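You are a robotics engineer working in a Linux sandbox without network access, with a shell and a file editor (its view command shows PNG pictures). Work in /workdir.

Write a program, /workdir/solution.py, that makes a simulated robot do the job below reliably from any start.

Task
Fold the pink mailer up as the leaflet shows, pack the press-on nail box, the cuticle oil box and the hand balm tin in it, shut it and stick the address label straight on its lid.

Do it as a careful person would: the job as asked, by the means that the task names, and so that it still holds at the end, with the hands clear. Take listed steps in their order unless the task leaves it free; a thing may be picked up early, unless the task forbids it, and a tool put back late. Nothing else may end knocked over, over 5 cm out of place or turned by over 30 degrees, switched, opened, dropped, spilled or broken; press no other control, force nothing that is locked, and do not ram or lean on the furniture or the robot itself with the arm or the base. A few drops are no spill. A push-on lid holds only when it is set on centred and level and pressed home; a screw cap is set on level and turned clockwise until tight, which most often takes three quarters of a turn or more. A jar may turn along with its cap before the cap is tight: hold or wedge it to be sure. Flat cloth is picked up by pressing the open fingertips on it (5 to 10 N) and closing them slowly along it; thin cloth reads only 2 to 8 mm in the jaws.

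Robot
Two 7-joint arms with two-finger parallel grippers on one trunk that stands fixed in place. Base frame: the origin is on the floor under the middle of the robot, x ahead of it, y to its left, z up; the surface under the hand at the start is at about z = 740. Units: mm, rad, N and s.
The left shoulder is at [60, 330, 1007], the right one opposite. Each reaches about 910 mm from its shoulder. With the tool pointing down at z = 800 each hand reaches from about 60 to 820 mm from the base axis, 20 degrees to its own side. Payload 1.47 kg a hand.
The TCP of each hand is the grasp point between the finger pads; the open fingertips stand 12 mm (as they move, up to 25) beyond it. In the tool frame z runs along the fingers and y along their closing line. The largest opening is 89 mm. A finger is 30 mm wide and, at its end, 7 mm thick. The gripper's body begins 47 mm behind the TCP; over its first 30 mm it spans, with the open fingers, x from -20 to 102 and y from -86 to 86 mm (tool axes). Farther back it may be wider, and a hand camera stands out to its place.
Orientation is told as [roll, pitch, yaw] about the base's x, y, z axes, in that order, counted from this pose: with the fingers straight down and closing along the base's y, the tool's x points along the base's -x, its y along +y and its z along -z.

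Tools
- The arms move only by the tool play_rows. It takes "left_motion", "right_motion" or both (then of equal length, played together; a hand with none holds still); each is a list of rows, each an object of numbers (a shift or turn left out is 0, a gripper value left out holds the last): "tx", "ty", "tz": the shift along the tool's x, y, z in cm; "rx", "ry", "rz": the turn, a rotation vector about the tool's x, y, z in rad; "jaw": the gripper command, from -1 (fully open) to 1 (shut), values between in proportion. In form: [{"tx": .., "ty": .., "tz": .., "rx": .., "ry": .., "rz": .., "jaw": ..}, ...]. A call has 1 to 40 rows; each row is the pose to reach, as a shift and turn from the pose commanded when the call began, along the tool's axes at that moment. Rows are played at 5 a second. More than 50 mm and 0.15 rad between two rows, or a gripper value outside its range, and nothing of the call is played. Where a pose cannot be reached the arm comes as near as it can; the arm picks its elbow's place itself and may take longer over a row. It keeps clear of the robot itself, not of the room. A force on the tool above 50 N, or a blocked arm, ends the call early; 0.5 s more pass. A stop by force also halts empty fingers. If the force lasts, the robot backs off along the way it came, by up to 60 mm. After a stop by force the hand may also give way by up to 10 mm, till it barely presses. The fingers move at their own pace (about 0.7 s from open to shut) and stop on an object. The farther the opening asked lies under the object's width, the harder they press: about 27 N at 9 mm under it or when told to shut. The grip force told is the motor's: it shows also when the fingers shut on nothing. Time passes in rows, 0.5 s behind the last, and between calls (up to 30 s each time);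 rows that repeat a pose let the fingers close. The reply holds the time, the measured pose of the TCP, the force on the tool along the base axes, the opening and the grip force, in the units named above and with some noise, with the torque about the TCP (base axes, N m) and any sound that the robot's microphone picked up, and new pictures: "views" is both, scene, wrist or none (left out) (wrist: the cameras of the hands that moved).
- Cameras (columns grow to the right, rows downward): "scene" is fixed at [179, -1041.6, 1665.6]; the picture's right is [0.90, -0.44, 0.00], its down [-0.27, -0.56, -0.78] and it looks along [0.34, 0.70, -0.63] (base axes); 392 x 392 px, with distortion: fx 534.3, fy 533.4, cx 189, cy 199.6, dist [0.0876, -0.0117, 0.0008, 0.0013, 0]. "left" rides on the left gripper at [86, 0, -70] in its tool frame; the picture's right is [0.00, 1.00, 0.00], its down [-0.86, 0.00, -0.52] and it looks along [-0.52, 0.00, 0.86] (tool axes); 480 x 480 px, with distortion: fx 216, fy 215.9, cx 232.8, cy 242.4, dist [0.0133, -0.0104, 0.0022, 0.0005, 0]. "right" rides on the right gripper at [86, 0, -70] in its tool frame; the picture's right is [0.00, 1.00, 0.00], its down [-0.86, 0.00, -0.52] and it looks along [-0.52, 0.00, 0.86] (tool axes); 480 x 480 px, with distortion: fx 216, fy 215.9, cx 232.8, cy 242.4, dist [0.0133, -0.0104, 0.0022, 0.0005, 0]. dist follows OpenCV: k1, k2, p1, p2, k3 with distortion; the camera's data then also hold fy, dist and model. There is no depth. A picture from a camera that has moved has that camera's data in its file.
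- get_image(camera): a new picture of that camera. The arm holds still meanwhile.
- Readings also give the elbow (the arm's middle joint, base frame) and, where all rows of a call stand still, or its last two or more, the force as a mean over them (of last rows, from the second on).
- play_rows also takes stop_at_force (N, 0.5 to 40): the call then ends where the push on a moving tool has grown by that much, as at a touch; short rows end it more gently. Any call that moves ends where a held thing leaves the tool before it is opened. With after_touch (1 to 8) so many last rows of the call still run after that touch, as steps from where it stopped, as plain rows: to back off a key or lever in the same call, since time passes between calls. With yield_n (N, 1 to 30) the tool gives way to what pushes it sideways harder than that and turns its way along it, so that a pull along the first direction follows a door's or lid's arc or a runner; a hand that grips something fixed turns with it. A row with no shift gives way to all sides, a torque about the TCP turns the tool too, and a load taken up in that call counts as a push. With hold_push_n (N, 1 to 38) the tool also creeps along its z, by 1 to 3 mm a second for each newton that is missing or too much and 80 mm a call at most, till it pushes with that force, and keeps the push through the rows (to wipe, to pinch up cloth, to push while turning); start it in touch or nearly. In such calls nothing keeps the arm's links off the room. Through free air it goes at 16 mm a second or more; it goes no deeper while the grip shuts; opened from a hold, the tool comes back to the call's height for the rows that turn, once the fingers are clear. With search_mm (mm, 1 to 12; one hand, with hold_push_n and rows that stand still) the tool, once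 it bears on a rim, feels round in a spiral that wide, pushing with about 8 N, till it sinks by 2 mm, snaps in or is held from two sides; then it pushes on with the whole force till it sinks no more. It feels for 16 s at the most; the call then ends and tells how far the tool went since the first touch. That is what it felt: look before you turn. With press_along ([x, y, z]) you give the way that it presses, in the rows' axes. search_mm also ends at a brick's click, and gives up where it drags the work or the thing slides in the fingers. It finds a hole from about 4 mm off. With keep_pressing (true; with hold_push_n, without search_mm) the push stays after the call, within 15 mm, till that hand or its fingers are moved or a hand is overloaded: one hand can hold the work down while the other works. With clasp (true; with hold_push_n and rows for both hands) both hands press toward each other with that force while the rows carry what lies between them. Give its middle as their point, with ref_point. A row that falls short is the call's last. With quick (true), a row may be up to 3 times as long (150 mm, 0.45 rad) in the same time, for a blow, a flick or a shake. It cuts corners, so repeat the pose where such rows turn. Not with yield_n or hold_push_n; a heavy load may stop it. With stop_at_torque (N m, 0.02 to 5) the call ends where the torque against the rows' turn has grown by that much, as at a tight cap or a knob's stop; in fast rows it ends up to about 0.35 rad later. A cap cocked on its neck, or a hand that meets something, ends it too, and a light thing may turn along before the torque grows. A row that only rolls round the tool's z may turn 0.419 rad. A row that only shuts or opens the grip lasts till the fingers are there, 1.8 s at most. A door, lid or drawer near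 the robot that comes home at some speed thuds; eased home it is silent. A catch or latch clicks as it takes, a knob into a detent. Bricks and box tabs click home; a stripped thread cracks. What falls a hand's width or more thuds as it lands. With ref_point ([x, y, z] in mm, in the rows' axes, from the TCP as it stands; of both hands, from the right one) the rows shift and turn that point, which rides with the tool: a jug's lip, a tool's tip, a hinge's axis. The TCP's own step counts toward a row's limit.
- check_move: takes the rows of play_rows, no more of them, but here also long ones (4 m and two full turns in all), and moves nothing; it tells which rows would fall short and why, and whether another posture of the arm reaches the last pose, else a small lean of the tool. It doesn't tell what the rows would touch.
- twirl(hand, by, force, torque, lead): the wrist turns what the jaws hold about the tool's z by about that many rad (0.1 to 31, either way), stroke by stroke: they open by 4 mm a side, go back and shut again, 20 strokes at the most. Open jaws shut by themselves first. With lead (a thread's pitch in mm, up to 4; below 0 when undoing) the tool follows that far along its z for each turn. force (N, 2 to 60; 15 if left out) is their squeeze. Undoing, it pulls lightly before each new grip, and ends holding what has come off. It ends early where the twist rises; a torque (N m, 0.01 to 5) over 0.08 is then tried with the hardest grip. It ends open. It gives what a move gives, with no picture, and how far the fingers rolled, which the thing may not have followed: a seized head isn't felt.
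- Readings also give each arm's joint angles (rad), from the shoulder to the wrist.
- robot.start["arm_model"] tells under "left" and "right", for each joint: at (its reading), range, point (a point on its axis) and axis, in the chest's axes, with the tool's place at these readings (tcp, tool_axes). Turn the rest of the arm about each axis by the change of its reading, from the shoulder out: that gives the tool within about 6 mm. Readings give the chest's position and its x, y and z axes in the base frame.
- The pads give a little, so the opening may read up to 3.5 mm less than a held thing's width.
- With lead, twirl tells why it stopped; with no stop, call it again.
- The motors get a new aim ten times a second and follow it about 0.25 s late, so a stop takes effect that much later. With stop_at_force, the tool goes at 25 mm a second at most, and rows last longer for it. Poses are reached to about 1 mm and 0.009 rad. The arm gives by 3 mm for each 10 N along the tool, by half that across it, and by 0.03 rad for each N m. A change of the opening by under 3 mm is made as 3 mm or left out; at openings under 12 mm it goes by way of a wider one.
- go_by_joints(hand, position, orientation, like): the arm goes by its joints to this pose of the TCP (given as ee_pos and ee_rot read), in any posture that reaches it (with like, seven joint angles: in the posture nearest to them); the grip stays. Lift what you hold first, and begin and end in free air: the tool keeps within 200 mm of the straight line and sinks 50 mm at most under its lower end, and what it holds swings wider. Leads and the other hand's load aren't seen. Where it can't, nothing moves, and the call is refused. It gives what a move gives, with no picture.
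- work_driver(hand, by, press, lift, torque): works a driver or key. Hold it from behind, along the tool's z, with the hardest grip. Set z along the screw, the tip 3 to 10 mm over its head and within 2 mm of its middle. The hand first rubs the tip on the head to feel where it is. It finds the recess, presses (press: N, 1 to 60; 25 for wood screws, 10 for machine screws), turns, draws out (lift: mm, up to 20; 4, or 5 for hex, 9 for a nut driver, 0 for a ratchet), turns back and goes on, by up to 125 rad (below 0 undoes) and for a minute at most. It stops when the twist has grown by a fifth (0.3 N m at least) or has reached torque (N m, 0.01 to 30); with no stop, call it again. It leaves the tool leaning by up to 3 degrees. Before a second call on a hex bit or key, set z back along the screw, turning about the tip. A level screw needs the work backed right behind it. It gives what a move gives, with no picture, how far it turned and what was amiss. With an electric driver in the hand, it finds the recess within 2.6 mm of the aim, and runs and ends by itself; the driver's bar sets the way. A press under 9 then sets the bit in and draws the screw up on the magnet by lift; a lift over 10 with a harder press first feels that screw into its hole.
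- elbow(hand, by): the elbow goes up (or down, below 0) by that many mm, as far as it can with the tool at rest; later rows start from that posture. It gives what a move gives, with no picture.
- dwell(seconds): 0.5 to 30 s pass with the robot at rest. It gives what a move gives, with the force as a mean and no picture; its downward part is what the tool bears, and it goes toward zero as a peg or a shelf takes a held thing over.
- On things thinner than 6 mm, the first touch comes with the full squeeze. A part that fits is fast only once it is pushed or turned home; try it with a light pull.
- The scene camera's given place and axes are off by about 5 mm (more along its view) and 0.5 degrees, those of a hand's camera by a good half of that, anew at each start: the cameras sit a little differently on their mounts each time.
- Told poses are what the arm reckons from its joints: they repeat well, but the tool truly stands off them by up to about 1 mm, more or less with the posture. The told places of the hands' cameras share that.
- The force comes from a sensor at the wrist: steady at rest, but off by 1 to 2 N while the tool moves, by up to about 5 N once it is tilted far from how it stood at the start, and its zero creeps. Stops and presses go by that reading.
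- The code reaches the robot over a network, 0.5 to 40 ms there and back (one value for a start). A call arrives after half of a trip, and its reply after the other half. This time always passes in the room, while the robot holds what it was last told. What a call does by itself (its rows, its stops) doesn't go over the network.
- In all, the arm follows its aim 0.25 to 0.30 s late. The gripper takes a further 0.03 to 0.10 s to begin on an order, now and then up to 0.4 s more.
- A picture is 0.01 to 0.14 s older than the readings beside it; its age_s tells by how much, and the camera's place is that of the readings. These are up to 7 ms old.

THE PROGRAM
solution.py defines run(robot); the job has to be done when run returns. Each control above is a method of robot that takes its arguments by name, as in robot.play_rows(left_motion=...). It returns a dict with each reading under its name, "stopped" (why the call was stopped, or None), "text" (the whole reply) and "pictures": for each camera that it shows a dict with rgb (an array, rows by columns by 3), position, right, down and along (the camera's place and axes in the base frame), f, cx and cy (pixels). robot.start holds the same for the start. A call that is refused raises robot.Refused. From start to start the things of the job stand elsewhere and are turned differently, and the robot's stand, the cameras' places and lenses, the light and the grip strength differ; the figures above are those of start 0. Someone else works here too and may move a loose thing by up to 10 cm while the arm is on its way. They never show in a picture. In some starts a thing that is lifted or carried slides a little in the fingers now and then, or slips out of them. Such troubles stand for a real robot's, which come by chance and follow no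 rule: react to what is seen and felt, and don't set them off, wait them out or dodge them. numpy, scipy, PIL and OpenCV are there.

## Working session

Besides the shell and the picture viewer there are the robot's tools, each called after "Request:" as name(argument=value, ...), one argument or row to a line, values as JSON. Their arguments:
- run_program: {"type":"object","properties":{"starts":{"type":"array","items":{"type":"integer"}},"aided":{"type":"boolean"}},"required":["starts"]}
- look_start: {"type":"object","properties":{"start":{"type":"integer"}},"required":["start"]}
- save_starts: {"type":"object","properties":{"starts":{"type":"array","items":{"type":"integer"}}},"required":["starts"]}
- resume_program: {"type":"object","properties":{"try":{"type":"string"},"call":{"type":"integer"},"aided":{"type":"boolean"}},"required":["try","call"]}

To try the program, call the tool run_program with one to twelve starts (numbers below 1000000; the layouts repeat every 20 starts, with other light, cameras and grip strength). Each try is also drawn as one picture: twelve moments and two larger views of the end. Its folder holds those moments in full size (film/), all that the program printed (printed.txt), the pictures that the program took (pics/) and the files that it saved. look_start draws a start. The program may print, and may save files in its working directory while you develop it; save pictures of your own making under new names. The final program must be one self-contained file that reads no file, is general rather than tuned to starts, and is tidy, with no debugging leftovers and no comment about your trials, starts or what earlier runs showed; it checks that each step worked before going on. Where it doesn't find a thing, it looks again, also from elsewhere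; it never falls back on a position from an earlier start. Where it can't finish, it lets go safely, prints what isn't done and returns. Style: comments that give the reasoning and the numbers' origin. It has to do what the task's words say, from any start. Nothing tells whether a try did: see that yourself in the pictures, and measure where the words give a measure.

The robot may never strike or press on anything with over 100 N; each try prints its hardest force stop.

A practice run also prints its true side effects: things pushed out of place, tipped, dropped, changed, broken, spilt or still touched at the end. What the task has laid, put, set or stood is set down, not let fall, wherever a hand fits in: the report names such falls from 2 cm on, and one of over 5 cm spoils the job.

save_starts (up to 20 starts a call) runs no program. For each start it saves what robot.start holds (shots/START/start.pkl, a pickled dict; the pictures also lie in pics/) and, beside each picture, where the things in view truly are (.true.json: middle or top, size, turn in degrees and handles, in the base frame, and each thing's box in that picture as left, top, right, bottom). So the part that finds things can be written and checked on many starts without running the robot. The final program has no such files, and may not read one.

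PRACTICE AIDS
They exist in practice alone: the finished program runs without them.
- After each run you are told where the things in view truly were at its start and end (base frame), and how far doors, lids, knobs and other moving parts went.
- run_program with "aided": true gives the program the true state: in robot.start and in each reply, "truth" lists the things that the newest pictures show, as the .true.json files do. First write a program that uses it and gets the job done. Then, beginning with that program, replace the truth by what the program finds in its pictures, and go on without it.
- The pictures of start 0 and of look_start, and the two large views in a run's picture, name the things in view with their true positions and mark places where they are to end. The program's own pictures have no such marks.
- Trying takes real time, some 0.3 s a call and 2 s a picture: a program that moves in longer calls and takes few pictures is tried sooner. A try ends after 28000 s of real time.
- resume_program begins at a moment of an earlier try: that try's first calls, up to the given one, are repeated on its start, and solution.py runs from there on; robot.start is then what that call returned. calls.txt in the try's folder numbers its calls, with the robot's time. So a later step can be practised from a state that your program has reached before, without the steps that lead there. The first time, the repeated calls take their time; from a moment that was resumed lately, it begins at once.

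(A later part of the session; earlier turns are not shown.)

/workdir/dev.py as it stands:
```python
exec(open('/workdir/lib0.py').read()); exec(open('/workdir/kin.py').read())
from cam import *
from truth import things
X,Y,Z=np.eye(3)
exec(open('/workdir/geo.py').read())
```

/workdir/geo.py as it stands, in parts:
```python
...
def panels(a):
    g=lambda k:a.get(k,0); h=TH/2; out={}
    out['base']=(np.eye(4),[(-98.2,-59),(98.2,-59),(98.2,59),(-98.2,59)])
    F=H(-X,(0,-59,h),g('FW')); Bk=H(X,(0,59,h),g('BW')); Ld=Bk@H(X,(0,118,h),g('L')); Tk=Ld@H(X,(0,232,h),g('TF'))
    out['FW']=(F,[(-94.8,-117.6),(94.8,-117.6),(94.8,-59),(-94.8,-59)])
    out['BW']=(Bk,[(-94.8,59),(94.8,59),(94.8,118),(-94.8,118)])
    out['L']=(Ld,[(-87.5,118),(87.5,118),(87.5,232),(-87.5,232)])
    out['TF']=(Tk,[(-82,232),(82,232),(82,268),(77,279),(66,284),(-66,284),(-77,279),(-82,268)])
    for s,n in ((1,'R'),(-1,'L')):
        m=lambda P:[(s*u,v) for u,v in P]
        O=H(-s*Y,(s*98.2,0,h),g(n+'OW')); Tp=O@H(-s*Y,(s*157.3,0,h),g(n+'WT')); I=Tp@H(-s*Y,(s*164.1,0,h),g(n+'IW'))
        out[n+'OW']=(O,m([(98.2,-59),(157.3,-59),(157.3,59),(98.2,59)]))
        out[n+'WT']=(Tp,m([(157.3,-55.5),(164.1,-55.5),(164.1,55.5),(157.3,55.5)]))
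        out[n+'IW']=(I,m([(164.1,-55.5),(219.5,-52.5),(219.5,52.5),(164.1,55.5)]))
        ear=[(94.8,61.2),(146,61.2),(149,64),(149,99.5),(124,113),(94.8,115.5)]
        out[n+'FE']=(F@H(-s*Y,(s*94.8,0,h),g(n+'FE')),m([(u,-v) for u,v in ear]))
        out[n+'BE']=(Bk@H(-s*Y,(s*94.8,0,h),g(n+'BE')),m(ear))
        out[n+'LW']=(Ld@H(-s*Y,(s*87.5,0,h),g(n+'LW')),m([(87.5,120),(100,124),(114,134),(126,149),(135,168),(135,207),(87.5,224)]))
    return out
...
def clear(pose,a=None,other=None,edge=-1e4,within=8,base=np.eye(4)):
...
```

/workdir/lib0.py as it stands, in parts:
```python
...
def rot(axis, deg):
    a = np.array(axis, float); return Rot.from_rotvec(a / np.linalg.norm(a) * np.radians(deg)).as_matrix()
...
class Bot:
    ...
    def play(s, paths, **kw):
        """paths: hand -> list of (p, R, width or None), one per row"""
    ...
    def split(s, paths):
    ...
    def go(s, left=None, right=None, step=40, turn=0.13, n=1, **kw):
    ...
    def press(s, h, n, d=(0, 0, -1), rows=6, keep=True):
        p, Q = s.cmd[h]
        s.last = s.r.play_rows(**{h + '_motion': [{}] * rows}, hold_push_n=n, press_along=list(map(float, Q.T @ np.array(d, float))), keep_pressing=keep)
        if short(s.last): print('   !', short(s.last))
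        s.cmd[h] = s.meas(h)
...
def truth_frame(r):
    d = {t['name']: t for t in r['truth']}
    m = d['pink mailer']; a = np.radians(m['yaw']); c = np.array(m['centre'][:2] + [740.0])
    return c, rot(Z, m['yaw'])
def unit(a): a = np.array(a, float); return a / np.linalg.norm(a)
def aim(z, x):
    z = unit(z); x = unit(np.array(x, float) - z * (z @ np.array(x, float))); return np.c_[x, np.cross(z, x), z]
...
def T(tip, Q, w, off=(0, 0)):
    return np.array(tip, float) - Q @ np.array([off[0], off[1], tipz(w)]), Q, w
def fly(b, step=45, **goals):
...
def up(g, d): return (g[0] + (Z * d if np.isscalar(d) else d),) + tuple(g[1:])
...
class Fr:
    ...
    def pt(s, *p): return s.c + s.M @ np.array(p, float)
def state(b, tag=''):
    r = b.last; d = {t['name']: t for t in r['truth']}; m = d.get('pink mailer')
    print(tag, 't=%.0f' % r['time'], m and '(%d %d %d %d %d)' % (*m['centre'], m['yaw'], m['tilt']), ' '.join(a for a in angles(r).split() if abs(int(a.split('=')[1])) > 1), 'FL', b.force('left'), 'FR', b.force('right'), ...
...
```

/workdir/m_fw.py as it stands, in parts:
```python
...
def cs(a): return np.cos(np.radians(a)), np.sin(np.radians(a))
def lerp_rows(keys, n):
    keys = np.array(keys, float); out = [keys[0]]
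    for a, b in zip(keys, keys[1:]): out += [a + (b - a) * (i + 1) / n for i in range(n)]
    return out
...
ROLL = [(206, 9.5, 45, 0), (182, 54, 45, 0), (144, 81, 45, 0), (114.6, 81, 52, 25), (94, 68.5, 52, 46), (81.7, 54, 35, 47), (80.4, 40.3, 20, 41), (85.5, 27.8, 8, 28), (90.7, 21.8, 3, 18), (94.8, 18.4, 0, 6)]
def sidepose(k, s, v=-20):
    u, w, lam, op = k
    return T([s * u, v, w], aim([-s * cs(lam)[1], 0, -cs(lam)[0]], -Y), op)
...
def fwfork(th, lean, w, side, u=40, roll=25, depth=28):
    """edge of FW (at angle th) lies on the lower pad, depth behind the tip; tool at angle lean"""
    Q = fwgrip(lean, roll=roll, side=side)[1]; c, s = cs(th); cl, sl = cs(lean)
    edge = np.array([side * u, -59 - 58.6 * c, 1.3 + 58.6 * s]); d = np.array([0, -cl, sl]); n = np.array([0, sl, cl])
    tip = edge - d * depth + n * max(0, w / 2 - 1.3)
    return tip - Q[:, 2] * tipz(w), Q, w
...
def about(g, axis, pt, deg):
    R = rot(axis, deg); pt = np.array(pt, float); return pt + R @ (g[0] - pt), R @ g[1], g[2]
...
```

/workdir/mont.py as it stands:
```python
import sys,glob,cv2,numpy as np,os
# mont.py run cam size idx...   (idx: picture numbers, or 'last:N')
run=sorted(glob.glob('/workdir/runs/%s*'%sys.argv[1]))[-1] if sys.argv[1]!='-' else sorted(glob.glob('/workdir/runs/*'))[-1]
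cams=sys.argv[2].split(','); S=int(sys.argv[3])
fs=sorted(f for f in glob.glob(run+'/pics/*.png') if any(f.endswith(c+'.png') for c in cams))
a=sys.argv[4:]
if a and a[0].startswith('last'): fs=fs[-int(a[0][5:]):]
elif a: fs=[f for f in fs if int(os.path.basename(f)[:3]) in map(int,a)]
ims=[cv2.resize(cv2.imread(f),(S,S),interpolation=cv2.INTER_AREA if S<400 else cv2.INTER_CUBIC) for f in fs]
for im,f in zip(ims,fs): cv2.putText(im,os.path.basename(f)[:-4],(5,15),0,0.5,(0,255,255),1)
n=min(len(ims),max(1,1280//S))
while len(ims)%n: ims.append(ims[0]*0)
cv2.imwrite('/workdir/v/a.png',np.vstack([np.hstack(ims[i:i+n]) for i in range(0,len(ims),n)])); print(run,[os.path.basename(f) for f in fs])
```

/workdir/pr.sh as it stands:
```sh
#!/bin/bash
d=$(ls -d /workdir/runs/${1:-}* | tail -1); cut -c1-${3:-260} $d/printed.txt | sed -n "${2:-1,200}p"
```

```bash
cd /workdir && python3 mont.py - scene 320 last:12; grep -E "right p" runs/027_start0/log.txt | sed -n '14,20p' | cut -c1-150;  grep -E "left p" runs/027_start0/log.txt | sed 's/err.*F/F/' | cut -c1-130 | sed -n '13,60p'
```

```text
/workdir/runs/027_start0 ['025_scene.png', '027_scene.png', '028_scene.png', '031_scene.png', '032_scene.png', '034_scene.png', '035_scene.png', '036_scene.png', '037_scene.png', '038_scene.png', '039_scene.png', '040_scene.png']
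    right p [ 509.5 -181.4  769.4] err [0. 0. 0.] rerr [ 0.1 -0.  -0. ] F [-6.  -1.3 20.3] q [-12.  32.  23. 112.  13.  55.  92.]
    right p [ 509.5 -181.4  769.4] err [0. 0. 0.] rerr [0. 0. 0.] F [-5.8 -1.3 20.1] q [-12.  32.  23. 112.  13.  55.  92.]
    right p [ 514.8 -181.   769.4] err [5.3 0.4 0. ] rerr [ 0.1 -1.  -0.2] F [ 2.  -0.4 18.4] q [-12.  32.  23. 112.  13.  54.  91.]
    right p [ 514.8 -180.6  769.3] err [ 5.3  0.8 -0.1] rerr [ 0.1 -0.8  0.1] F [ 0.9 -0.3 20.7] q [-12.  32.  23. 112.  13.  54.  91.]
    right p [ 514.8 -180.7  769.4] err [5.3 0.7 0. ] rerr [ 0.2 -1.  -0. ] F [ 2.2  0.4 18.5] q [-12.  32.  23. 112.  13.  54.  91.]
    right p [ 508.4 -181.7  798.7] err [0. 0. 0.] rerr [0. 0. 0.] F [ 0.3 -0.4  0.4] q [-13.  28.  24. 113.  14.  58.  92.]
    right p [ 498.2 -181.2  804.2] err [ 0.6 -1.6 -0.4] rerr [ 0. -0.  0.] F [ 0.4 -0.4  0.2] q [-14.  25.  24. 116.  16.  57.  92.]
    left p [400.2 -72.  817.3] F [-0.6 -1.6  0.3] q [ 97.  24. -51. 140. -35. -13. 176.]
    left p [383.3 -62.4 777.9] F [-0.4 -1.6  0.3] q [ 98.  31. -48. 144. -19. -21. 168.]
    left p [399.3 -74.  749.7] F [-0.4 -1.4  0.7] q [ 89.  37. -39. 140. -14. -23. 164.]
    left p [429.1 -71.5 801.2] F [-6.4  0.4  0.1] q [ 82.  26. -34. 138. -12. -14. 153.]
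    left p [393.3 -71.6 794.2] F [ 1.9 -2.4  6.5] q [ 94.  27. -41. 144.  -4. -18. 152.]
    left p [424.3 -72.1 807.5] F [ 4.1 -1.9 11.6] q [  8.  25.  36. 127.  -1.  17. 132.]
    left p [423.5 -72.6 807.3] F [ 1.4 -0.9 13.5] q [  8.  25.  37. 127.  -1.  18. 133.]
    left p [333.5 -68.2 801.8] F [1.7 0.4 4.8] q [  9.  16.  43. 140.   5.  11. 135.]
    left p [333.2 -68.1 802.3] F [0.4 1.4 7. ] q [  9.  16.  43. 140.   6.  11. 135.]
    left p [371.2 -66.7 888.3] F [-2.3  1.7 -1.1] q [ -1.   6.  50. 131.  17.  30. 125.]
    left p [468.2 -65.5 921.8] F [-5.9  7.3 12.2] q [ -0.  17.  43. 113.   6.  41. 126.]
    left p [469.6 -68.8 921.9] F [-1.3 -0.1  9.2] q [  0.  17.  43. 113.   5.  40. 127.]
    left p [469.8 -68.9 921.8] F [-1.1  0.2  9.1] q [  0.  17.  42. 113.   5.  40. 127.]
    left p [511.6 -68.7 914. ] F [ 2.2 -1.5 10.5] q [  1.  31.  41.  96.   3.  54. 127.]
    left p [548.3 -67.3 893.9] F [3.1 0.5 6.1] q [  5.  45.  37.  77.   2.  69. 128.]
    left p [578.3 -66.8 872.2] F [ 3.6  1.7 10.3] q [ 12.  64.  35.  46.   2.  89. 129.]
    left p [468.6 -66.5 921.7] F [ 0.2 -0.5  0.9] q [ -1.  17.  44. 114.   5.  40. 127.]
    left p [381.5 -67.  904.3] F [-0.3 -1.4  0.7] q [144.  25. -84. 140.  58.   8.  98.]
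    left p [330.9 -68.3 798.8] F [ 0.5 -0.5  4.2] q [114.  26. -60. 134.  71.  34.  89.]
```

View /workdir/v/a.png

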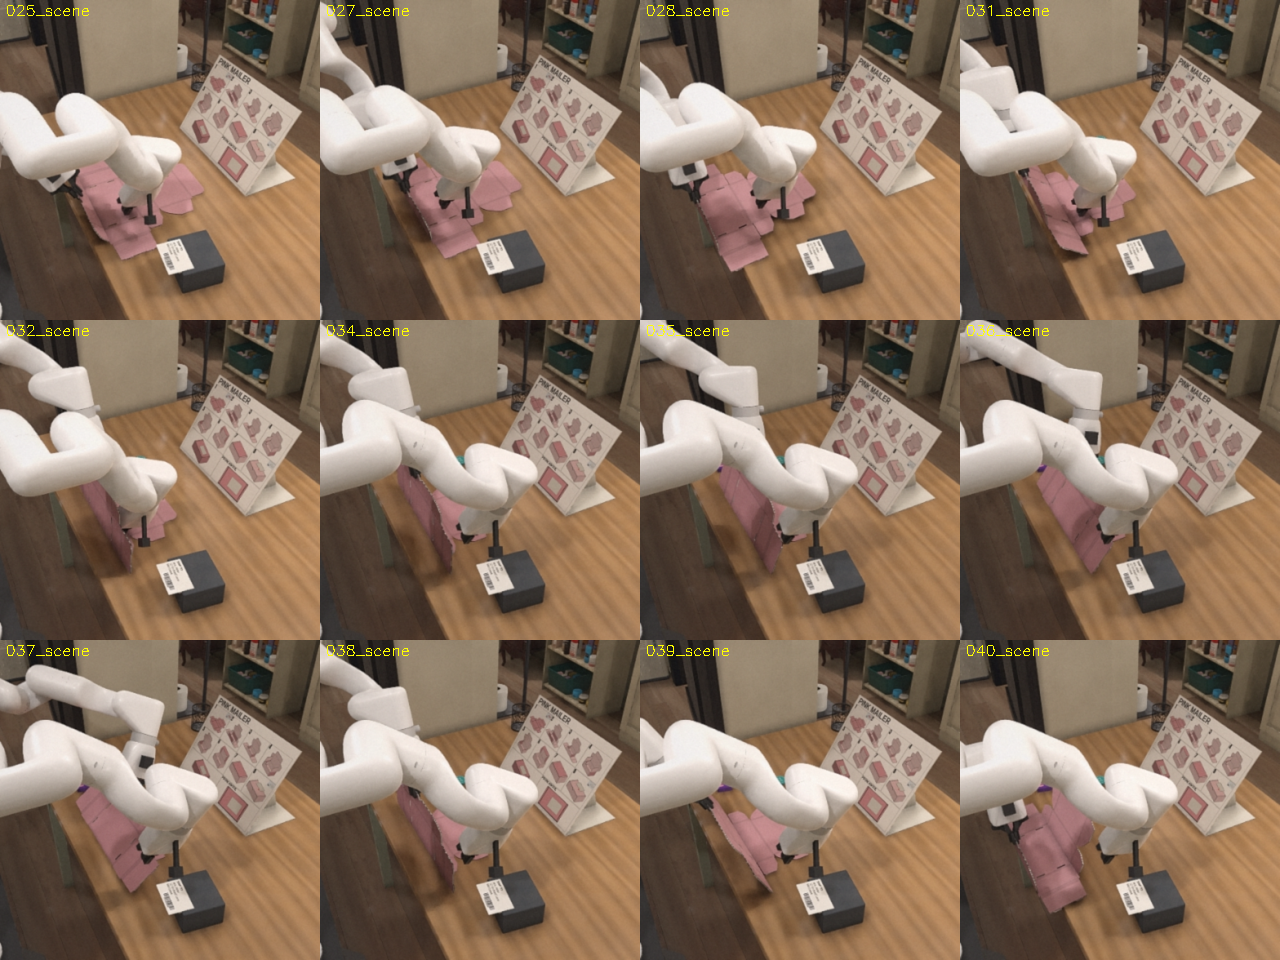

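```bash
cd /workdir && tail -8 runs/027_start0/calls.txt; cat > m_exp.py <<'E'
def run(robot):
    b = Bot(robot); s = 1; B, A = 'right', 'left'
    gm = fwfork(90, 90, 0, -s, roll=20, depth=26); gm = up(gm, 2)
    F = Fr([400, -111, 740], rot(Z, -90))
    H = lambda be, fw, dz=0: up(F(about(about(gm, -X, (0, -59, 1.3), fw - 90), -X, (0, 59, 1.3), be)), dz)
    fw = lambda t: -10 - 15 * (t - 100) / 45
    print(b.cmd[A][0], H(145, -25)[0])
    fly(b, right=(np.array([450, -400, 1000.]), b.cmd[B][1], 0), views='scene'); state(b, 'away')
    b.last = robot.dwell(seconds=20)
    b.play({A: [H(k, fw(k), (145 - k) / 6) for k in range(140, 99, -5)]}, views='scene'); state(b, '100')
    F = Fr([460, -111, 740], rot(Z, -90))
    b.play({A: [H(k, -10, 8) for k in range(95, 79, -5)]}, views='scene'); state(b, '80')
    b.play({A: [H(k, 90 - k * 100 / 80, k / 10) for k in range(75, -1, -5)]}, views='both'); state(b, 'down')
    for k in range(3):
        b.last = robot.dwell(seconds=10); b.play({A: [H(0, 90)]}, views='scene'); state(b, 'wait')
E
cat lib0.py m_fw.py m_exp.py > solution.py
```

```text
28 55.6 s play_rows
29 57.2 s play_rows
30 58.5 s play_rows
31 59.9 s play_rows
32 61.4 s play_rows
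33 63.8 s play_rows
34 67.3 s play_rows
35 70.7 s play_rows
```

Request:
resume_program(
  try="027_start0",
  call=32,
  aided=true,
)

```text
start 0: the program ran to its end; ended at 125 s after 11 calls; force stops 0; side effects: nail mailer front is still touched; picture: runs/028_start0/film.png
truly, at the start (base frame, mm): pink mailer middle [543.0, -113.0, 741.0], turned -74.0 degrees; press-on nail box middle [511.0, 213.0, 748.0], turned -100.0 degrees; pink mailer inside top [546.0, -112.0, 743.0], turned -74.0 degrees; cuticle oil box middle [623.0, 210.0, 750.0], turned 48.0 degrees; hand balm tin middle [696.0, 126.0, 749.0], turned -86.0 degrees; address label middle [532.0, -436.0, 815.0], turned -99.0 degrees; pink mailer right outer wall middle [579.0, -236.0, 741.0], turned to -0.0 degrees (shut 90.0, open 0.0); pink mailer right front ear middle [493.0, -254.0, 741.0], turned to -0.0 degrees (shut 90.0, open 0.0); pink mailer right wall top middle [588.0, -267.0, 741.0], turned to 0.0 degrees (shut 90.0, open 0.0); pink mailer right inner wall middle [597.0, -298.0, 741.0], turned to 0.0 degrees (shut 90.0, open 0.0); pink mailer right back ear middle [660.0, -205.0, 741.0], turned to 0.0 degrees (shut 90.0, open 0.0); pink mailer front wall middle [458.0, -138.0, 741.0], turned to 0.0 degrees (shut 90.0, open 0.0); label feeder middle [583.0, -443.0, 777.0], turned -99.0 degrees; pink mailer back wall middle [628.0, -88.0, 741.0], turned to -0.0 degrees (shut 90.0, open 0.0); pink mailer left inner wall middle [488.0, 72.0, 741.0], turned to 0.0 degrees (shut 90.0, open 0.0); pink mailer left wall top middle [497.0, 41.0, 741.0], turned to 0.0 degrees (shut 90.0, open 0.0)
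truly, at the end (base frame, mm): pink mailer middle [457.0, -103.0, 741.0], turned -90.0 degrees; press-on nail box middle [511.0, 213.0, 748.0], turned -100.0 degrees; pink mailer inside top [461.0, -103.0, 743.0], turned -90.0 degrees; hand balm tin middle [696.0, 126.0, 749.0], turned -86.0 degrees; address label middle [532.0, -436.0, 815.0], turned -99.0 degrees; pink mailer front wall middle [398.0, -103.0, 771.0], turned to 89.6 degrees (shut 90.0, open 0.0); pink mailer left front ear middle [398.0, 18.0, 770.0], turned to 0.0 degrees (shut 90.0, open 0.0); pink mailer left outer wall middle [458.0, 25.0, 742.0], turned to 0.2 degrees (shut 90.0, open 0.0); pink mailer back wall middle [528.0, -103.0, 768.0], turned to 65.4 degrees (shut 90.0, open 0.0); pink mailer left wall top middle [458.0, 58.0, 742.0], turned to 0.0 degrees (shut 90.0, open 0.0); pink mailer left back ear middle [528.0, 18.0, 767.0], turned to 0.1 degrees (shut 90.0, open 0.0); pink mailer right front ear middle [397.0, -224.0, 770.0], turned to -1.3 degrees (shut 90.0, open 0.0); pink mailer left inner wall middle [458.0, 90.0, 742.0], turned to 0.0 degrees (shut 90.0, open 0.0); pink mailer lid middle [565.0, -103.0, 847.0], turned to -0.2 degrees (shut 90.0, open 0.0); pink mailer right outer wall middle [457.0, -231.0, 742.0], turned to 0.7 degrees (shut 90.0, open 0.0); pink mailer left lid wing middle [565.0, 5.0, 848.0], turned to 0.2 degrees (shut 90.0, open 0.0)
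truly, parts that move: pink mailer right outer wall turns from 90 (shut) to 0 (open) degrees: -0 at the start, -2.1 to 1 on the way, 0.7 at the end; pink mailer right front ear turns from 90 (shut) to 0 (open) degrees: -0 at the start, -1.4 to -0 on the way, -1.3 at the end; pink mailer right wall top turns from 90 (shut) to 0 (open) degrees: 0 at the start, 0 to 0 on the way, 0 at the end; pink mailer right inner wall turns from 90 (shut) to 0 (open) degrees: 0 at the start, 0 to 0 on the way, 0 at the end; pink mailer right back ear turns from 90 (shut) to 0 (open) degrees: 0 at the start, 0 to 0.6 on the way, 0.6 at the end; pink mailer front wall turns from 90 (shut) to 0 (open) degrees: 0 at the start, -28.5 to 90.7 on the way, 89.6 at the end; pink mailer back wall turns from 90 (shut) to 0 (open) degrees: -0 at the start, -3.2 to 138 on the way, 65.4 at the end; pink mailer left inner wall turns from 90 (shut) to 0 (open) degrees: 0 at the start, 0 to 0 on the way, 0 at the end
[578.2 -66.7 872.3] [584.4 -62.6 858.8]
away t=63 (501 -108 782 -89 143) BW=138 FW=-22 LOW=-2 L=5 FL [4.3 1.8 9.6] FR [ 0.1 -0.2 -0.4] w 3.2 0.0
100 t=86 (457 -104 797 -90 109) BW=109 FW=-19 FL [ 1.1 -0.5  4.2] FR [ 0.3 -0.3  0.1] w 3.2 0.0
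80 t=87 (491 -105 800 -90 98) BW=98 FW=-28 FL [ 0.4 -0.6  9.5] FR [ 0.3 -0.4  0. ] w 2.9 0.0
down t=91 (457 -103 741 -90 0) BW=65 FW=90 FL [-1.6  3.2 14.2] FR [ 0.1 -0.3  0.1] w 3.2 0.0
wait t=102 (457 -103 741 -90 0) BW=65 FW=90 FL [-1.2  2.9 13.5] FR [ 0.  -0.4  0.2] w 2.9 0.0
wait t=113 (457 -103 741 -90 0) BW=65 FW=90 FL [-1.2  3.  12.9] FR [ 0.1 -0.4  0.2] w 3.2 0.0
wait t=125 (457 -103 741 -90 0) BW=65 FW=90 FL [-1.2  2.3 12.5] FR [ 0.1 -0.3  0.2] w 2.9 0.0
```

```bash
cd /workdir
sed -i 's/(219.5,-52.5),(219.5,52.5)/(221.5,-52.5),(221.5,52.5)/' geo.py
cat >> m_fw.py <<'E'
TIPPTS = np.array([[x, y, z] for x, y, z in ((15, 6, 0), (8, 12.6, -7.5)) for x in (x, -x) for y in (y, -y)])
def earp(e, s, f, wall, lean, r=34, h=22, fwd=0):
    """shut fingers against the outer face of the ear (angle e) of the wall f (angle wall)"""
    cw, sw = cs(wall); d = np.array([0, f * cw, sw]); n = np.array([0, -f * sw, cw]); c, sn = cs(e)
    t = s * X * c + n * sn; m = s * X * sn - n * c
    Q = aim(-unit(Z + s * X * np.tan(np.radians(lean)) - Y * np.tan(np.radians(fwd))), -Y)
    p = np.array([s * 94.8, f * 59, 1.3]) + d * h + t * r + m * (1.3 + (-(TIPPTS @ Q.T) @ m).max())
    return T(p, Q, 0)
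E
cat > /tmp/a.py <<'E'
exec(open('/workdir/dev.py').read()); exec(open('/workdir/m_fw.py').read())
s=-1; A=fwfork(90,90,0,1,roll=25,depth=26)
for bw in (65,72):
  for e in range(-15,166,15):
    g=earp(e,s,1,bw,np.interp(e,[0,30,90],[45,45,15]),r=np.interp(e,[0,60],[38,34]),h=np.interp(e,[0,60],[22,18]))
    print(bw,e,(g[0]+g[1][:,2]*24.4),clear(g,dict(FW=90,BW=bw,LBE=max(e,0),LFE=80),A,within=10))
for e in range(-15,166,15):
    g=earp(e,s,-1,90,15,h=22)
    print(e,(g[0]+g[1][:,2]*24.4),clear(g,dict(FW=90,BW=65,LFE=max(e,0)),A,within=10))
E
python3 /tmp/a.py
```

```text
65 -15 [-127.6   90.4   11. ] LBE/pad-:-1.1 table/pad+:6.7 LLW/knuckle-:8.5
65 0 [-132.8   83.4   14.2] LBE/pad+:-1.3 table/pad+:9.9
65 15 [-135.    74.3   17.4] LBE/pad-:-1.3
65 30 [-134.4   64.3   20.9] LBE/pad-:-0.0
65 45 [-130.4   54.4   24.4] LBE/pad-:-0.0
65 60 [-123.8   46.2   27.2] LBE/rib-:-0.0
65 75 [-116.1   39.9   30.1] LBE/rib-:-0.0
65 90 [-106.3   35.8   32. ] LBE/rib-:-0.0
65 105 [-97.5  34.   32.8] LBE/rib-:-0.0
65 120 [-88.9  34.1  32.8] LBE/pad-:0.0
65 135 [-81.1  35.5  32.2] LBE/pad-:0.0
65 150 [-73.1  39.1  30.5] LBE/pad-:-0.0
65 165 [-65.9  45.2  27.6] LBE/pad-:-0.0 BW/pad+:8.0
72 -15 [-127.6   89.2   14.7] LBE/pad-:0.9 LLW/outer-:8.7
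72 0 [-132.8   81.8   17. ] LBE/pad+:-1.3
72 15 [-135.1   72.4   19.1] LBE/pad-:-0.6
72 30 [-134.5   62.    21.4] LBE/pad-:-0.0
72 45 [-130.6   51.8   23.7] LBE/pad-:0.0
72 60 [-123.4   42.9   25.5] LBE/pad-:-0.0
72 75 [-115.9   36.4   27.6] LBE/rib-:-0.0 LLW/xbox:5.8
72 90 [-106.3   32.2   29. ] LBE/rib-:-0.0 LLW/xbox:8.6
72 105 [-97.9  30.3  29.6] LBE/rib-:-0.0 LLW/xbox:9.9
72 120 [-89.3  30.3  29.6] LBE/pad-:-0.0 LLW/xbox:9.2
72 135 [-81.5  31.5  29.2] LBE/pad-:0.0 LLW/xbox:7.9
72 150 [-73.4  35.1  28. ] LBE/pad-:-0.0 LLW/xbox:4.1 L/xbox:6.9
72 165 [-66.1  41.4  26. ] LLW/xbox:-1.2 L/xbox:-0.4 LBE/pad-:0.0 BW/pad+:8.3
-15 [-123.2  -84.5   23.4] LFE/pad+:9.2
0 [-128.8  -75.3   23.4] LFE/pad-:-0.0
15 [-132.1  -66.9   23.4] LFE/pad-:-0.0
30 [-132.9  -56.9   23.4] LFE/pad-:-0.0
45 [-130.2  -46.3   23.4] LFE/pad-:0.0
60 [-124.1  -36.6   23.4] LFE/rib-:-0.0
75 [-116.4  -29.6   23.4] LFE/rib-:-0.0
90 [-106.3  -25.    23.4] LFE/rib-:-0.0
105 [-98.8 -22.7  23.4] LFE/rib-:0.0
120 [-90.1 -22.5  23.4] LFE/rib-:0.0
135 [-82.1 -23.6  23.4] LFE/pad-:-0.0
150 [-74.  -27.1  23.4] LFE/pad-:0.0
165 [-66.4 -33.5  23.4] LFE/pad-:0.0 FW/pad+:9.2
```

```bash
cd /workdir && tail -12 runs/028_start0/calls.txt | head -7; cat >> m_fw.py <<'E'
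def mv(g, F, axis, pt, deg):
    return about(g, F.M @ np.array(axis, float), F.pt(*pt), deg)
def side(b, s, B, A, F, bw=65, v=-10):
    g0 = b.cmd[A] + (0,)
    EF = lambda e: F(earp(e, s, -1, 90, 15))
    EB = lambda e: F(earp(e, s, 1, bw, np.interp(e, [0, 30, 90], [45, 45, 15]), r=np.interp(e, [0, 60], [38, 34]), h=np.interp(e, [0, 60], [22, 18]), fwd=np.interp(e, [30, 90], [0, 10])))
    fly(b, **{B: up(EF(-20), 80)}); b.go(**{B: EF(-20)})
    b.play({B: [EF(e) for e in list(range(-10, 171, 12)) + [170] + list(range(150, 69, -20))]}); b.go(**{B: up(b.cmd[B], 60)}, views='scene'); state(b, 'front ear')
    g = up(EB(-15), F.M @ np.array([s * 45, 0, 25]))
    b.go(**{B: up(g, F.M @ np.array([0, -60, 30]))}); b.go(**{B: g}); b.go(**{B: EB(-15)}, views='scene'); state(b, 'behind')
    b.play({B: [EB(e) for e in list(range(-10, 171, 12)) + [170]]}, views='both'); state(b, 'back ear over')
    b.play({B: [EB(e) for e in list(range(150, 69, -20))]}); b.go(**{B: up(b.cmd[B], F.M @ np.array([s * 30, -30, 60]))}, views='both'); state(b, 'back ear')
    P = lambda k: F(sidepose(k, s, v))
    b.go(**{B: P((262, 60, 45, 0)), A: mv(g0, F, -s * Y, (-s * 98, 0, 0), 5.5)})
    b.go(**{B: P((226, 9.5, 45, 0))}, views='scene'); state(b, 'tilted')
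    b.go(**{B: P(ROLL[0])}); b.go(**{A: g0}); state(b, 'under')
    keys = ROLL[:7] + [(84, 33, 10, 31), (85, 24, 4, 29), (86, 16, 0, 30)]
    for k0, k1 in zip(keys, keys[1:]):
        b.play({B: [P(k) for k in lerp_rows([k0, k1], 4)[1:]]}, views='wrist'); state(b, str(k1))
    for u in (89.8, 94.8):
        b.play({B: [P((u, 14, 0, 0))] * 8}, views='wrist'); state(b, 'pinch')
        b.play({B: [P((u, 14, 0, 36))] * 4}, views='wrist'); state(b, 'open')
    b.go(**{B: P((95, 72, 0, 36))}); b.go(**{B: P((95, 68, 0, 0))}, n=4); b.press(B, 15, keep=False); state(b, 'ridge')
    b.go(**{B: P((95, 100, 0, 0))}); b.go(**{B: P((120, 130, 0, 0))}, views='both'); state(b, 'off')
E
cat > m_exp.py <<'E'
def run(robot):
    b = Bot(robot); s = 1; B, A = 'right', 'left'
    b.go(**{A: up(b.cmd[A], 1) + (0,)}, views='scene'); state(b)
    F = Fr(*truth_frame(b.last))
    side(b, s, B, A, F)
E
cat lib0.py m_fw.py m_exp.py > solution.py
```

```text
32 61.4 s play_rows
33 62.8 s play_rows
34 83.3 s dwell
35 85.7 s play_rows
36 87.1 s play_rows
37 90.8 s play_rows
38 101.4 s dwell
```

Request:
resume_program(
  try="028_start0",
  call=37,
  aided=true,
)

```text
start 0: the program ran to its end; ended at 149 s after 33 calls; force stops 1, the hardest at 50 N; side effects: nail mailer front is still touched; picture: runs/029_start0/film.png
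truly, at the start (base frame, mm): pink mailer middle [543.0, -113.0, 741.0], turned -74.0 degrees; press-on nail box middle [511.0, 213.0, 748.0], turned -100.0 degrees; pink mailer inside top [546.0, -112.0, 743.0], turned -74.0 degrees; cuticle oil box middle [623.0, 210.0, 750.0], turned 48.0 degrees; hand balm tin middle [696.0, 126.0, 749.0], turned -86.0 degrees; address label middle [532.0, -436.0, 815.0], turned -99.0 degrees; pink mailer right outer wall middle [579.0, -236.0, 741.0], turned to -0.0 degrees (shut 90.0, open 0.0); pink mailer right front ear middle [493.0, -254.0, 741.0], turned to -0.0 degrees (shut 90.0, open 0.0); pink mailer right wall top middle [588.0, -267.0, 741.0], turned to 0.0 degrees (shut 90.0, open 0.0); pink mailer right inner wall middle [597.0, -298.0, 741.0], turned to 0.0 degrees (shut 90.0, open 0.0); pink mailer right back ear middle [660.0, -205.0, 741.0], turned to 0.0 degrees (shut 90.0, open 0.0); pink mailer front wall middle [458.0, -138.0, 741.0], turned to 0.0 degrees (shut 90.0, open 0.0); label feeder middle [583.0, -443.0, 777.0], turned -99.0 degrees; pink mailer back wall middle [628.0, -88.0, 741.0], turned to -0.0 degrees (shut 90.0, open 0.0); pink mailer left inner wall middle [488.0, 72.0, 741.0], turned to 0.0 degrees (shut 90.0, open 0.0); pink mailer left wall top middle [497.0, 41.0, 741.0], turned to 0.0 degrees (shut 90.0, open 0.0)
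truly, at the end (base frame, mm): pink mailer middle [457.0, -101.0, 743.0], turned -90.0 degrees; pink mailer inside top [461.0, -101.0, 745.0], turned -90.0 degrees; address label middle [532.0, -436.0, 815.0], turned -99.0 degrees; pink mailer front wall middle [397.0, -101.0, 773.0], turned to 87.5 degrees (shut 90.0, open 0.0); pink mailer right inner wall middle [458.0, -222.0, 816.0], turned to 56.2 degrees (shut 90.0, open 0.0); pink mailer left front ear middle [398.0, 20.0, 773.0], turned to 0.0 degrees (shut 90.0, open 0.0); pink mailer right wall top middle [457.0, -239.0, 791.0], turned to 23.8 degrees (shut 90.0, open 0.0); pink mailer left outer wall middle [458.0, 27.0, 744.0], turned to 0.7 degrees (shut 90.0, open 0.0); pink mailer right lid wing middle [564.0, -211.0, 849.0], turned to 0.4 degrees (shut 90.0, open 0.0); pink mailer right front ear middle [423.0, -199.0, 773.0], turned to 84.6 degrees (shut 90.0, open 0.0); pink mailer right outer wall middle [457.0, -219.0, 765.0], turned to 49.7 degrees (shut 90.0, open 0.0); pink mailer right back ear middle [504.0, -199.0, 778.0], turned to 85.9 degrees (shut 90.0, open 0.0); pink mailer back wall middle [528.0, -102.0, 769.0], turned to 66.7 degrees (shut 90.0, open 0.0); pink mailer left back ear middle [528.0, 19.0, 768.0], turned to 0.1 degrees (shut 90.0, open 0.0); pink mailer lid middle [564.0, -103.0, 848.0], turned to -0.2 degrees (shut 90.0, open 0.0); pink mailer left lid wing middle [565.0, 6.0, 850.0], turned to 0.2 degrees (shut 90.0, open 0.0)
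truly, parts that move: pink mailer right outer wall turns from 90 (shut) to 0 (open) degrees: -0 at the start, -2.1 to 90.5 on the way, 49.7 at the end; pink mailer right front ear turns from 90 (shut) to 0 (open) degrees: -0 at the start, -1.4 to 91.5 on the way, 84.6 at the end; pink mailer right wall top turns from 90 (shut) to 0 (open) degrees: 0 at the start, 0 to 48.8 on the way, 23.8 at the end; pink mailer right inner wall turns from 90 (shut) to 0 (open) degrees: 0 at the start, 0 to 102.8 on the way, 56.2 at the end; pink mailer right back ear turns from 90 (shut) to 0 (open) degrees: 0 at the start, -9.7 to 167.5 on the way, 85.9 at the end; pink mailer front wall turns from 90 (shut) to 0 (open) degrees: 0 at the start, -28.5 to 90.7 on the way, 87.5 at the end; pink mailer back wall turns from 90 (shut) to 0 (open) degrees: -0 at the start, -0 to 138 on the way, 66.7 at the end; pink mailer left inner wall turns from 90 (shut) to 0 (open) degrees: 0 at the start, 0 to 0 on the way, 0 at the end
9 (457 -100 753 -91 5) BW=66 FW=89 LOW=2 LWT=3 RBE=86 RFE=84 FL [ 0.3 -0.4  2.2] FR [ 0.5 -0.5  0.2] w 3.2 0.0
under t=120 (456 -101 742 -90 0) BW=66 FW=89 RBE=86 RFE=84 RIW=5 ROW=11 RWT=6 FL [-0.6  0.8  1.2] FR [ 0.4 -1.1 -0.3] w 3.2 0.0
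(182, 54, 45, 0) t=122 (457 -102 743 -90 1) BW=66 FW=89 RBE=86 RFE=84 RIW=8 ROW=33 RWT=9 FL [0.1 0.5 1.3] FR [ 0.3 -1.3 -0.6] w 2.9 0.0
(144, 81, 45, 0) t=123 (457 -102 743 -90 1) BW=66 FW=89 RBE=86 RFE=87 RIW=7 ROW=60 RWT=8 FL [0.1 0.6 0.6] FR [ 0.4 -1.4  0.1] w 2.9 0.0
(114.6, 81, 52, 25) t=124 (457 -102 742 -90 1) BW=66 FW=89 RBE=86 RFE=89 RIW=5 ROW=83 RWT=6 FL [0.2 0.7 0.6] FR [ 0.4 -1.6  0.1] w 2.9 24.3
(94, 68.5, 52, 46) t=126 (457 -100 742 -90 1) BW=66 FW=89 RBE=93 RFE=90 RIW=13 ROW=90 RWT=22 FL [0.7 1.8 0. ] FR [ 0.4 -3.2  2.3] w 2.9 46.4
(81.7, 54, 35, 47) t=127 (457 -100 742 -90 0) BW=66 FW=89 RBE=99 RFE=92 RIW=33 ROW=90 RWT=49 FL [ 0.2  2.4 -2.4] FR [ 0.3 -2.8  5.4] w 2.9 47.2
(80.4, 40.3, 20, 41) t=128 (457 -101 742 -90 0) BW=66 FW=89 RBE=93 RFE=90 RIW=86 ROW=90 RWT=27 FL [ 0.6  1.1 -3.9] FR [-2.1 -0.3 15. ] w 2.9 44.8
(84, 33, 10, 31) t=130 (457 -101 742 -90 0) BW=66 FW=89 RBE=89 RFE=90 RIW=101 ROW=89 RWT=18 FL [ 1.  -0.3 -5.2] FR [-4.1  2.1 24.3] w 2.9 43.5
(85, 24, 4, 29) t=132 (457 -101 743 -90 1) BW=66 FW=89 RBE=89 RFE=90 RIW=103 ROW=89 RWT=16 FL [ 0.4 -2.6 -2.9] FR [-2.7  9.4 24.8] w 3.2 52.0
(86, 16, 0, 30) t=134 (457 -101 742 -90 0) BW=66 FW=89 RBE=90 RFE=90 RIW=96 ROW=90 RWT=18 FL [ 1.8  0.2 -2. ] FR [-1.7 -3.9  9.2] w 3.2 40.3
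pinch t=136 (457 -101 742 -90 1) BW=66 FW=89 RBE=89 RFE=90 RIW=96 ROW=89 RWT=19 FL [ 1.  -0.1 -1.3] FR [-0.7  0.7 12.5] w 2.9 40.0
   ! stopped in row 1 (right hand): the held thing left the tool; the commanded pose is now the measured one
open t=138 (457 -101 743 -90 1) BW=66 FW=88 RBE=89 RFE=89 RIW=85 ROW=88 RWT=27 FL [ 0.2 -0.2 -1.6] FR [ 0.4 -0.8  3.8] w 2.9 41.3
pinch t=140 (457 -101 743 -90 1) BW=66 FW=89 RBE=89 RFE=89 RIW=91 ROW=88 RWT=25 FL [ 0.6 -3.3 -2. ] FR [-2.5  6.  17.6] w 2.9 39.2
   ! stopped in row 3 (right hand): the held thing left the tool; the commanded pose is now the measured one
open t=142 (457 -101 743 -91 1) BW=66 FW=88 RBE=88 RFE=89 RIW=80 ROW=88 RWT=30 FL [ 0.8 -1.1 -2.3] FR [0.1 0.  4.7] w 3.2 40.8
ridge t=147 (458 -100 743 -90 1) BW=67 FW=88 RBE=89 RFE=88 RIW=74 ROW=69 RWT=32 FL [ 2.5 -1.9 -2.8] FR [-5.2 -1.2 14.2] w 3.2 0.0
off t=149 (457 -101 743 -90 1) BW=67 FW=88 RBE=86 RFE=85 RIW=56 ROW=50 RWT=24 FL [0.3 0.  0.7] FR [ 0.  -0.2  0.2] w 2.9 0.0
```

```bash
cd /workdir && ./pr.sh "" 1,8 200; python3 mont.py - right 320 last:12
```

```text
 t=92 (457 -103 741 -90 0) BW=65 FW=90 FL [-0.3  2.3 10.7] FR [ 0.1 -0.3  0.1] w 3.2 0.0
front ear t=106 (456 -102 741 -90 0) BW=66 FW=90 RFE=84 FL [-0.3  1.6 10.7] FR [ 0.  -0.3  0.2] w 3.2 0.0
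   ! stopped in row 2 (right hand): the force on the tool passed its limit at 50 N (the readings are from after the stop); the commanded pose is now the measured one
behind t=110 (456 -93 742 -87 0) BW=63 FW=91 RBE=-10 RFE=84 FL [-4.8 10.2  4. ] FR [  5.1 -14.2   6.5] w 3.5 0.0
back ear over t=114 (457 -101 743 -90 1) BW=66 FW=88 RBE=168 RFE=84 FL [1.  0.5 1. ] FR [-0.4 -0.6  0. ] w 2.9 0.0
back ear t=116 (456 -102 742 -90 1) BW=65 FW=89 RBE=86 RFE=84 FL [-0.2  0.1  1.2] FR [ 0.  -0.6  0.1] w 2.9 0.0
tilted t=119 (457 -100 753 -91 5) BW=66 FW=89 LOW=2 LWT=3 RBE=86 RFE=84 FL [ 0.3 -0.4  2.2] FR [ 0.5 -0.5  0.2] w 3.2 0.0
under t=120 (456 -101 742 -90 0) BW=66 FW=89 RBE=86 RFE=84 RIW=5 ROW=11 RWT=6 FL [-0.6  0.8  1.2] FR [ 0.4 -1.1 -0.3] w 3.2 0.0
/workdir/runs/029_start0 ['070_right.png', '071_right.png', '073_right.png', '074_right.png', '075_right.png', '076_right.png', '077_right.png', '079_right.png', '080_right.png', '081_right.png', '082_right.png', '088_right.png']
```

View /workdir/v/a.png

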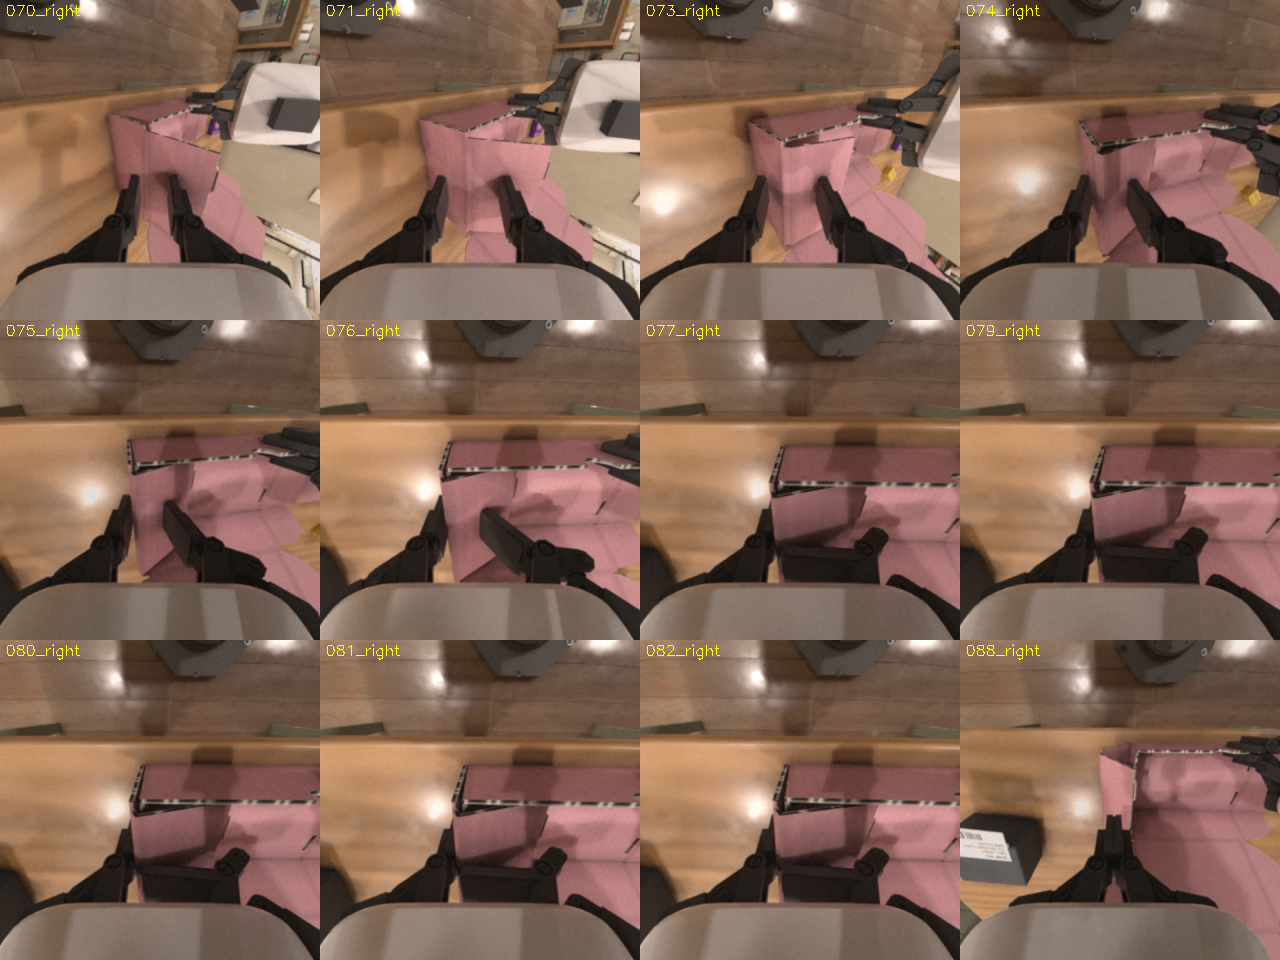

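```bash
cd /workdir && grep -n -B4 -A3 "passed its limit" runs/029_start0/log.txt | cut -c1-230; python3 - <<'E'
import cv2,glob
fs=sorted(glob.glob('/workdir/runs/029_start0/pics/*.png')); print([f[-13:] for f in fs if 45<int(f.split('/')[-1][:3])<70])
E
python3 mont.py - scene,right 420 54 55 57 58
```

```text
15-    right p [ 425.2 -229.6  846.9] err [-0.1 -1.  -0. ] rerr [-0.2 -0.  -0. ] F [ 0.  -0.3  0.2] q [  84.  -28.  -77.  148.  -21.   39. -156.]
16-t=107.8 ['right'] rows=5 ["right joints allow a turn about the tool's z of: [6.283, -0.349]"]
17-    left p [397.2 -63.7 794.3] err [-0.6 -0.3 -2.1] rerr [ 0.6 -0.1 -0.1] F [0.1 0.3 7.9] q [  6.  24.  39. 131.  -2.  17. 133.]
18-    right p [ 486.5 -293.5  822.3] err [-0.9 -0.6 -0.9] rerr [-0.2  0.1 -0.1] F [ 0.  -0.6  0.2] q [  89.  -68. -101.  131.  -31.   49. -171.]
19:t=108.9 ['right'] rows=2 ["right joints allow a turn about the tool's z of: [6.283, -0.349]", 'stops so far: 1, the hardest at 50 N', 'stopped in row 2 (right hand): the force on the tool passed its limit at 50 N (the readings 
20-    left p [397.1 -63.4 794.9] err [-0.7  0.  -1.5] rerr [ 0.5 -0.1 -0.2] F [-0.4  0.2  0.8] q [  6.  24.  39. 131.  -2.  17. 132.]
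21-    right p [ 532.5 -292.4  801.5] err [0. 0. 0.] rerr [0. 0. 0.] F [ 0.5 -0.6  0.4] q [  97.  -77. -103.  121.  -39.   53. -166.]
22-t=109.8 ['right'] rows=2 ["right joints allow a turn about the tool's z of: [6.283, -0.349]", 'stops so far: 1, the hardest at 50 N']
['/050_left.png', '050_scene.png', '051_scene.png', '057_scene.png', '060_scene.png', '061_right.png', '061_scene.png', '063_right.png', '063_scene.png', '065_scene.png', '068_right.png', '069_right.png']
/workdir/runs/029_start0 ['057_scene.png']
```

View /workdir/v/a.png

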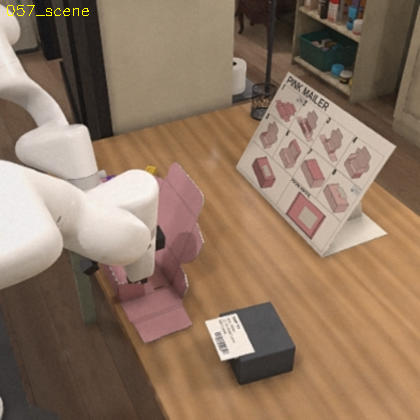

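```bash
cd /workdir
cat > m_exp.py <<'E'
def run(robot):
    b = Bot(robot); s = 1; B, A = 'right', 'left'
    g0 = b.cmd[A]
    F = Fr([400, -108, 740], rot(Z, -90))
    gm = (F.M.T @ (g0[0] - F.c), F.M.T @ g0[1], 0)
    gm = about(about(gm, -X, (0, 59, 1.3), -145), -X, (0, -59, 1.3), 115); print(gm[0])
    H = lambda be, fw, dz=0: up(F(about(about(gm, -X, (0, -59, 1.3), fw - 90), -X, (0, 59, 1.3), be)), dz)
    fly(b, right=(np.array([450, -450, 1000.]), b.cmd[B][1], 0), views='scene'); state(b, 'away')
    for t in range(150, 181, 5):
        b.play({A: [H(t, 115 - t)] * 2}, views='scene'); state(b, str(t))
    b.play({A: [H(k, min(-10, 115 - k), 0) for k in range(175, 99, -5)]}, views='scene'); state(b, '100')
    b.play({A: [H(k, -10, 15) for k in range(95, 79, -5)]}, views='scene'); state(b, '80')
    b.play({A: [up(H(k, 90 - k * 100 / 80, k / 5), X * (80 - k) * 0.75) for k in range(75, -1, -5)]}, views='both'); state(b, 'down')
E
cat lib0.py m_fw.py m_exp.py > solution.py
```

```text
(no output)
```

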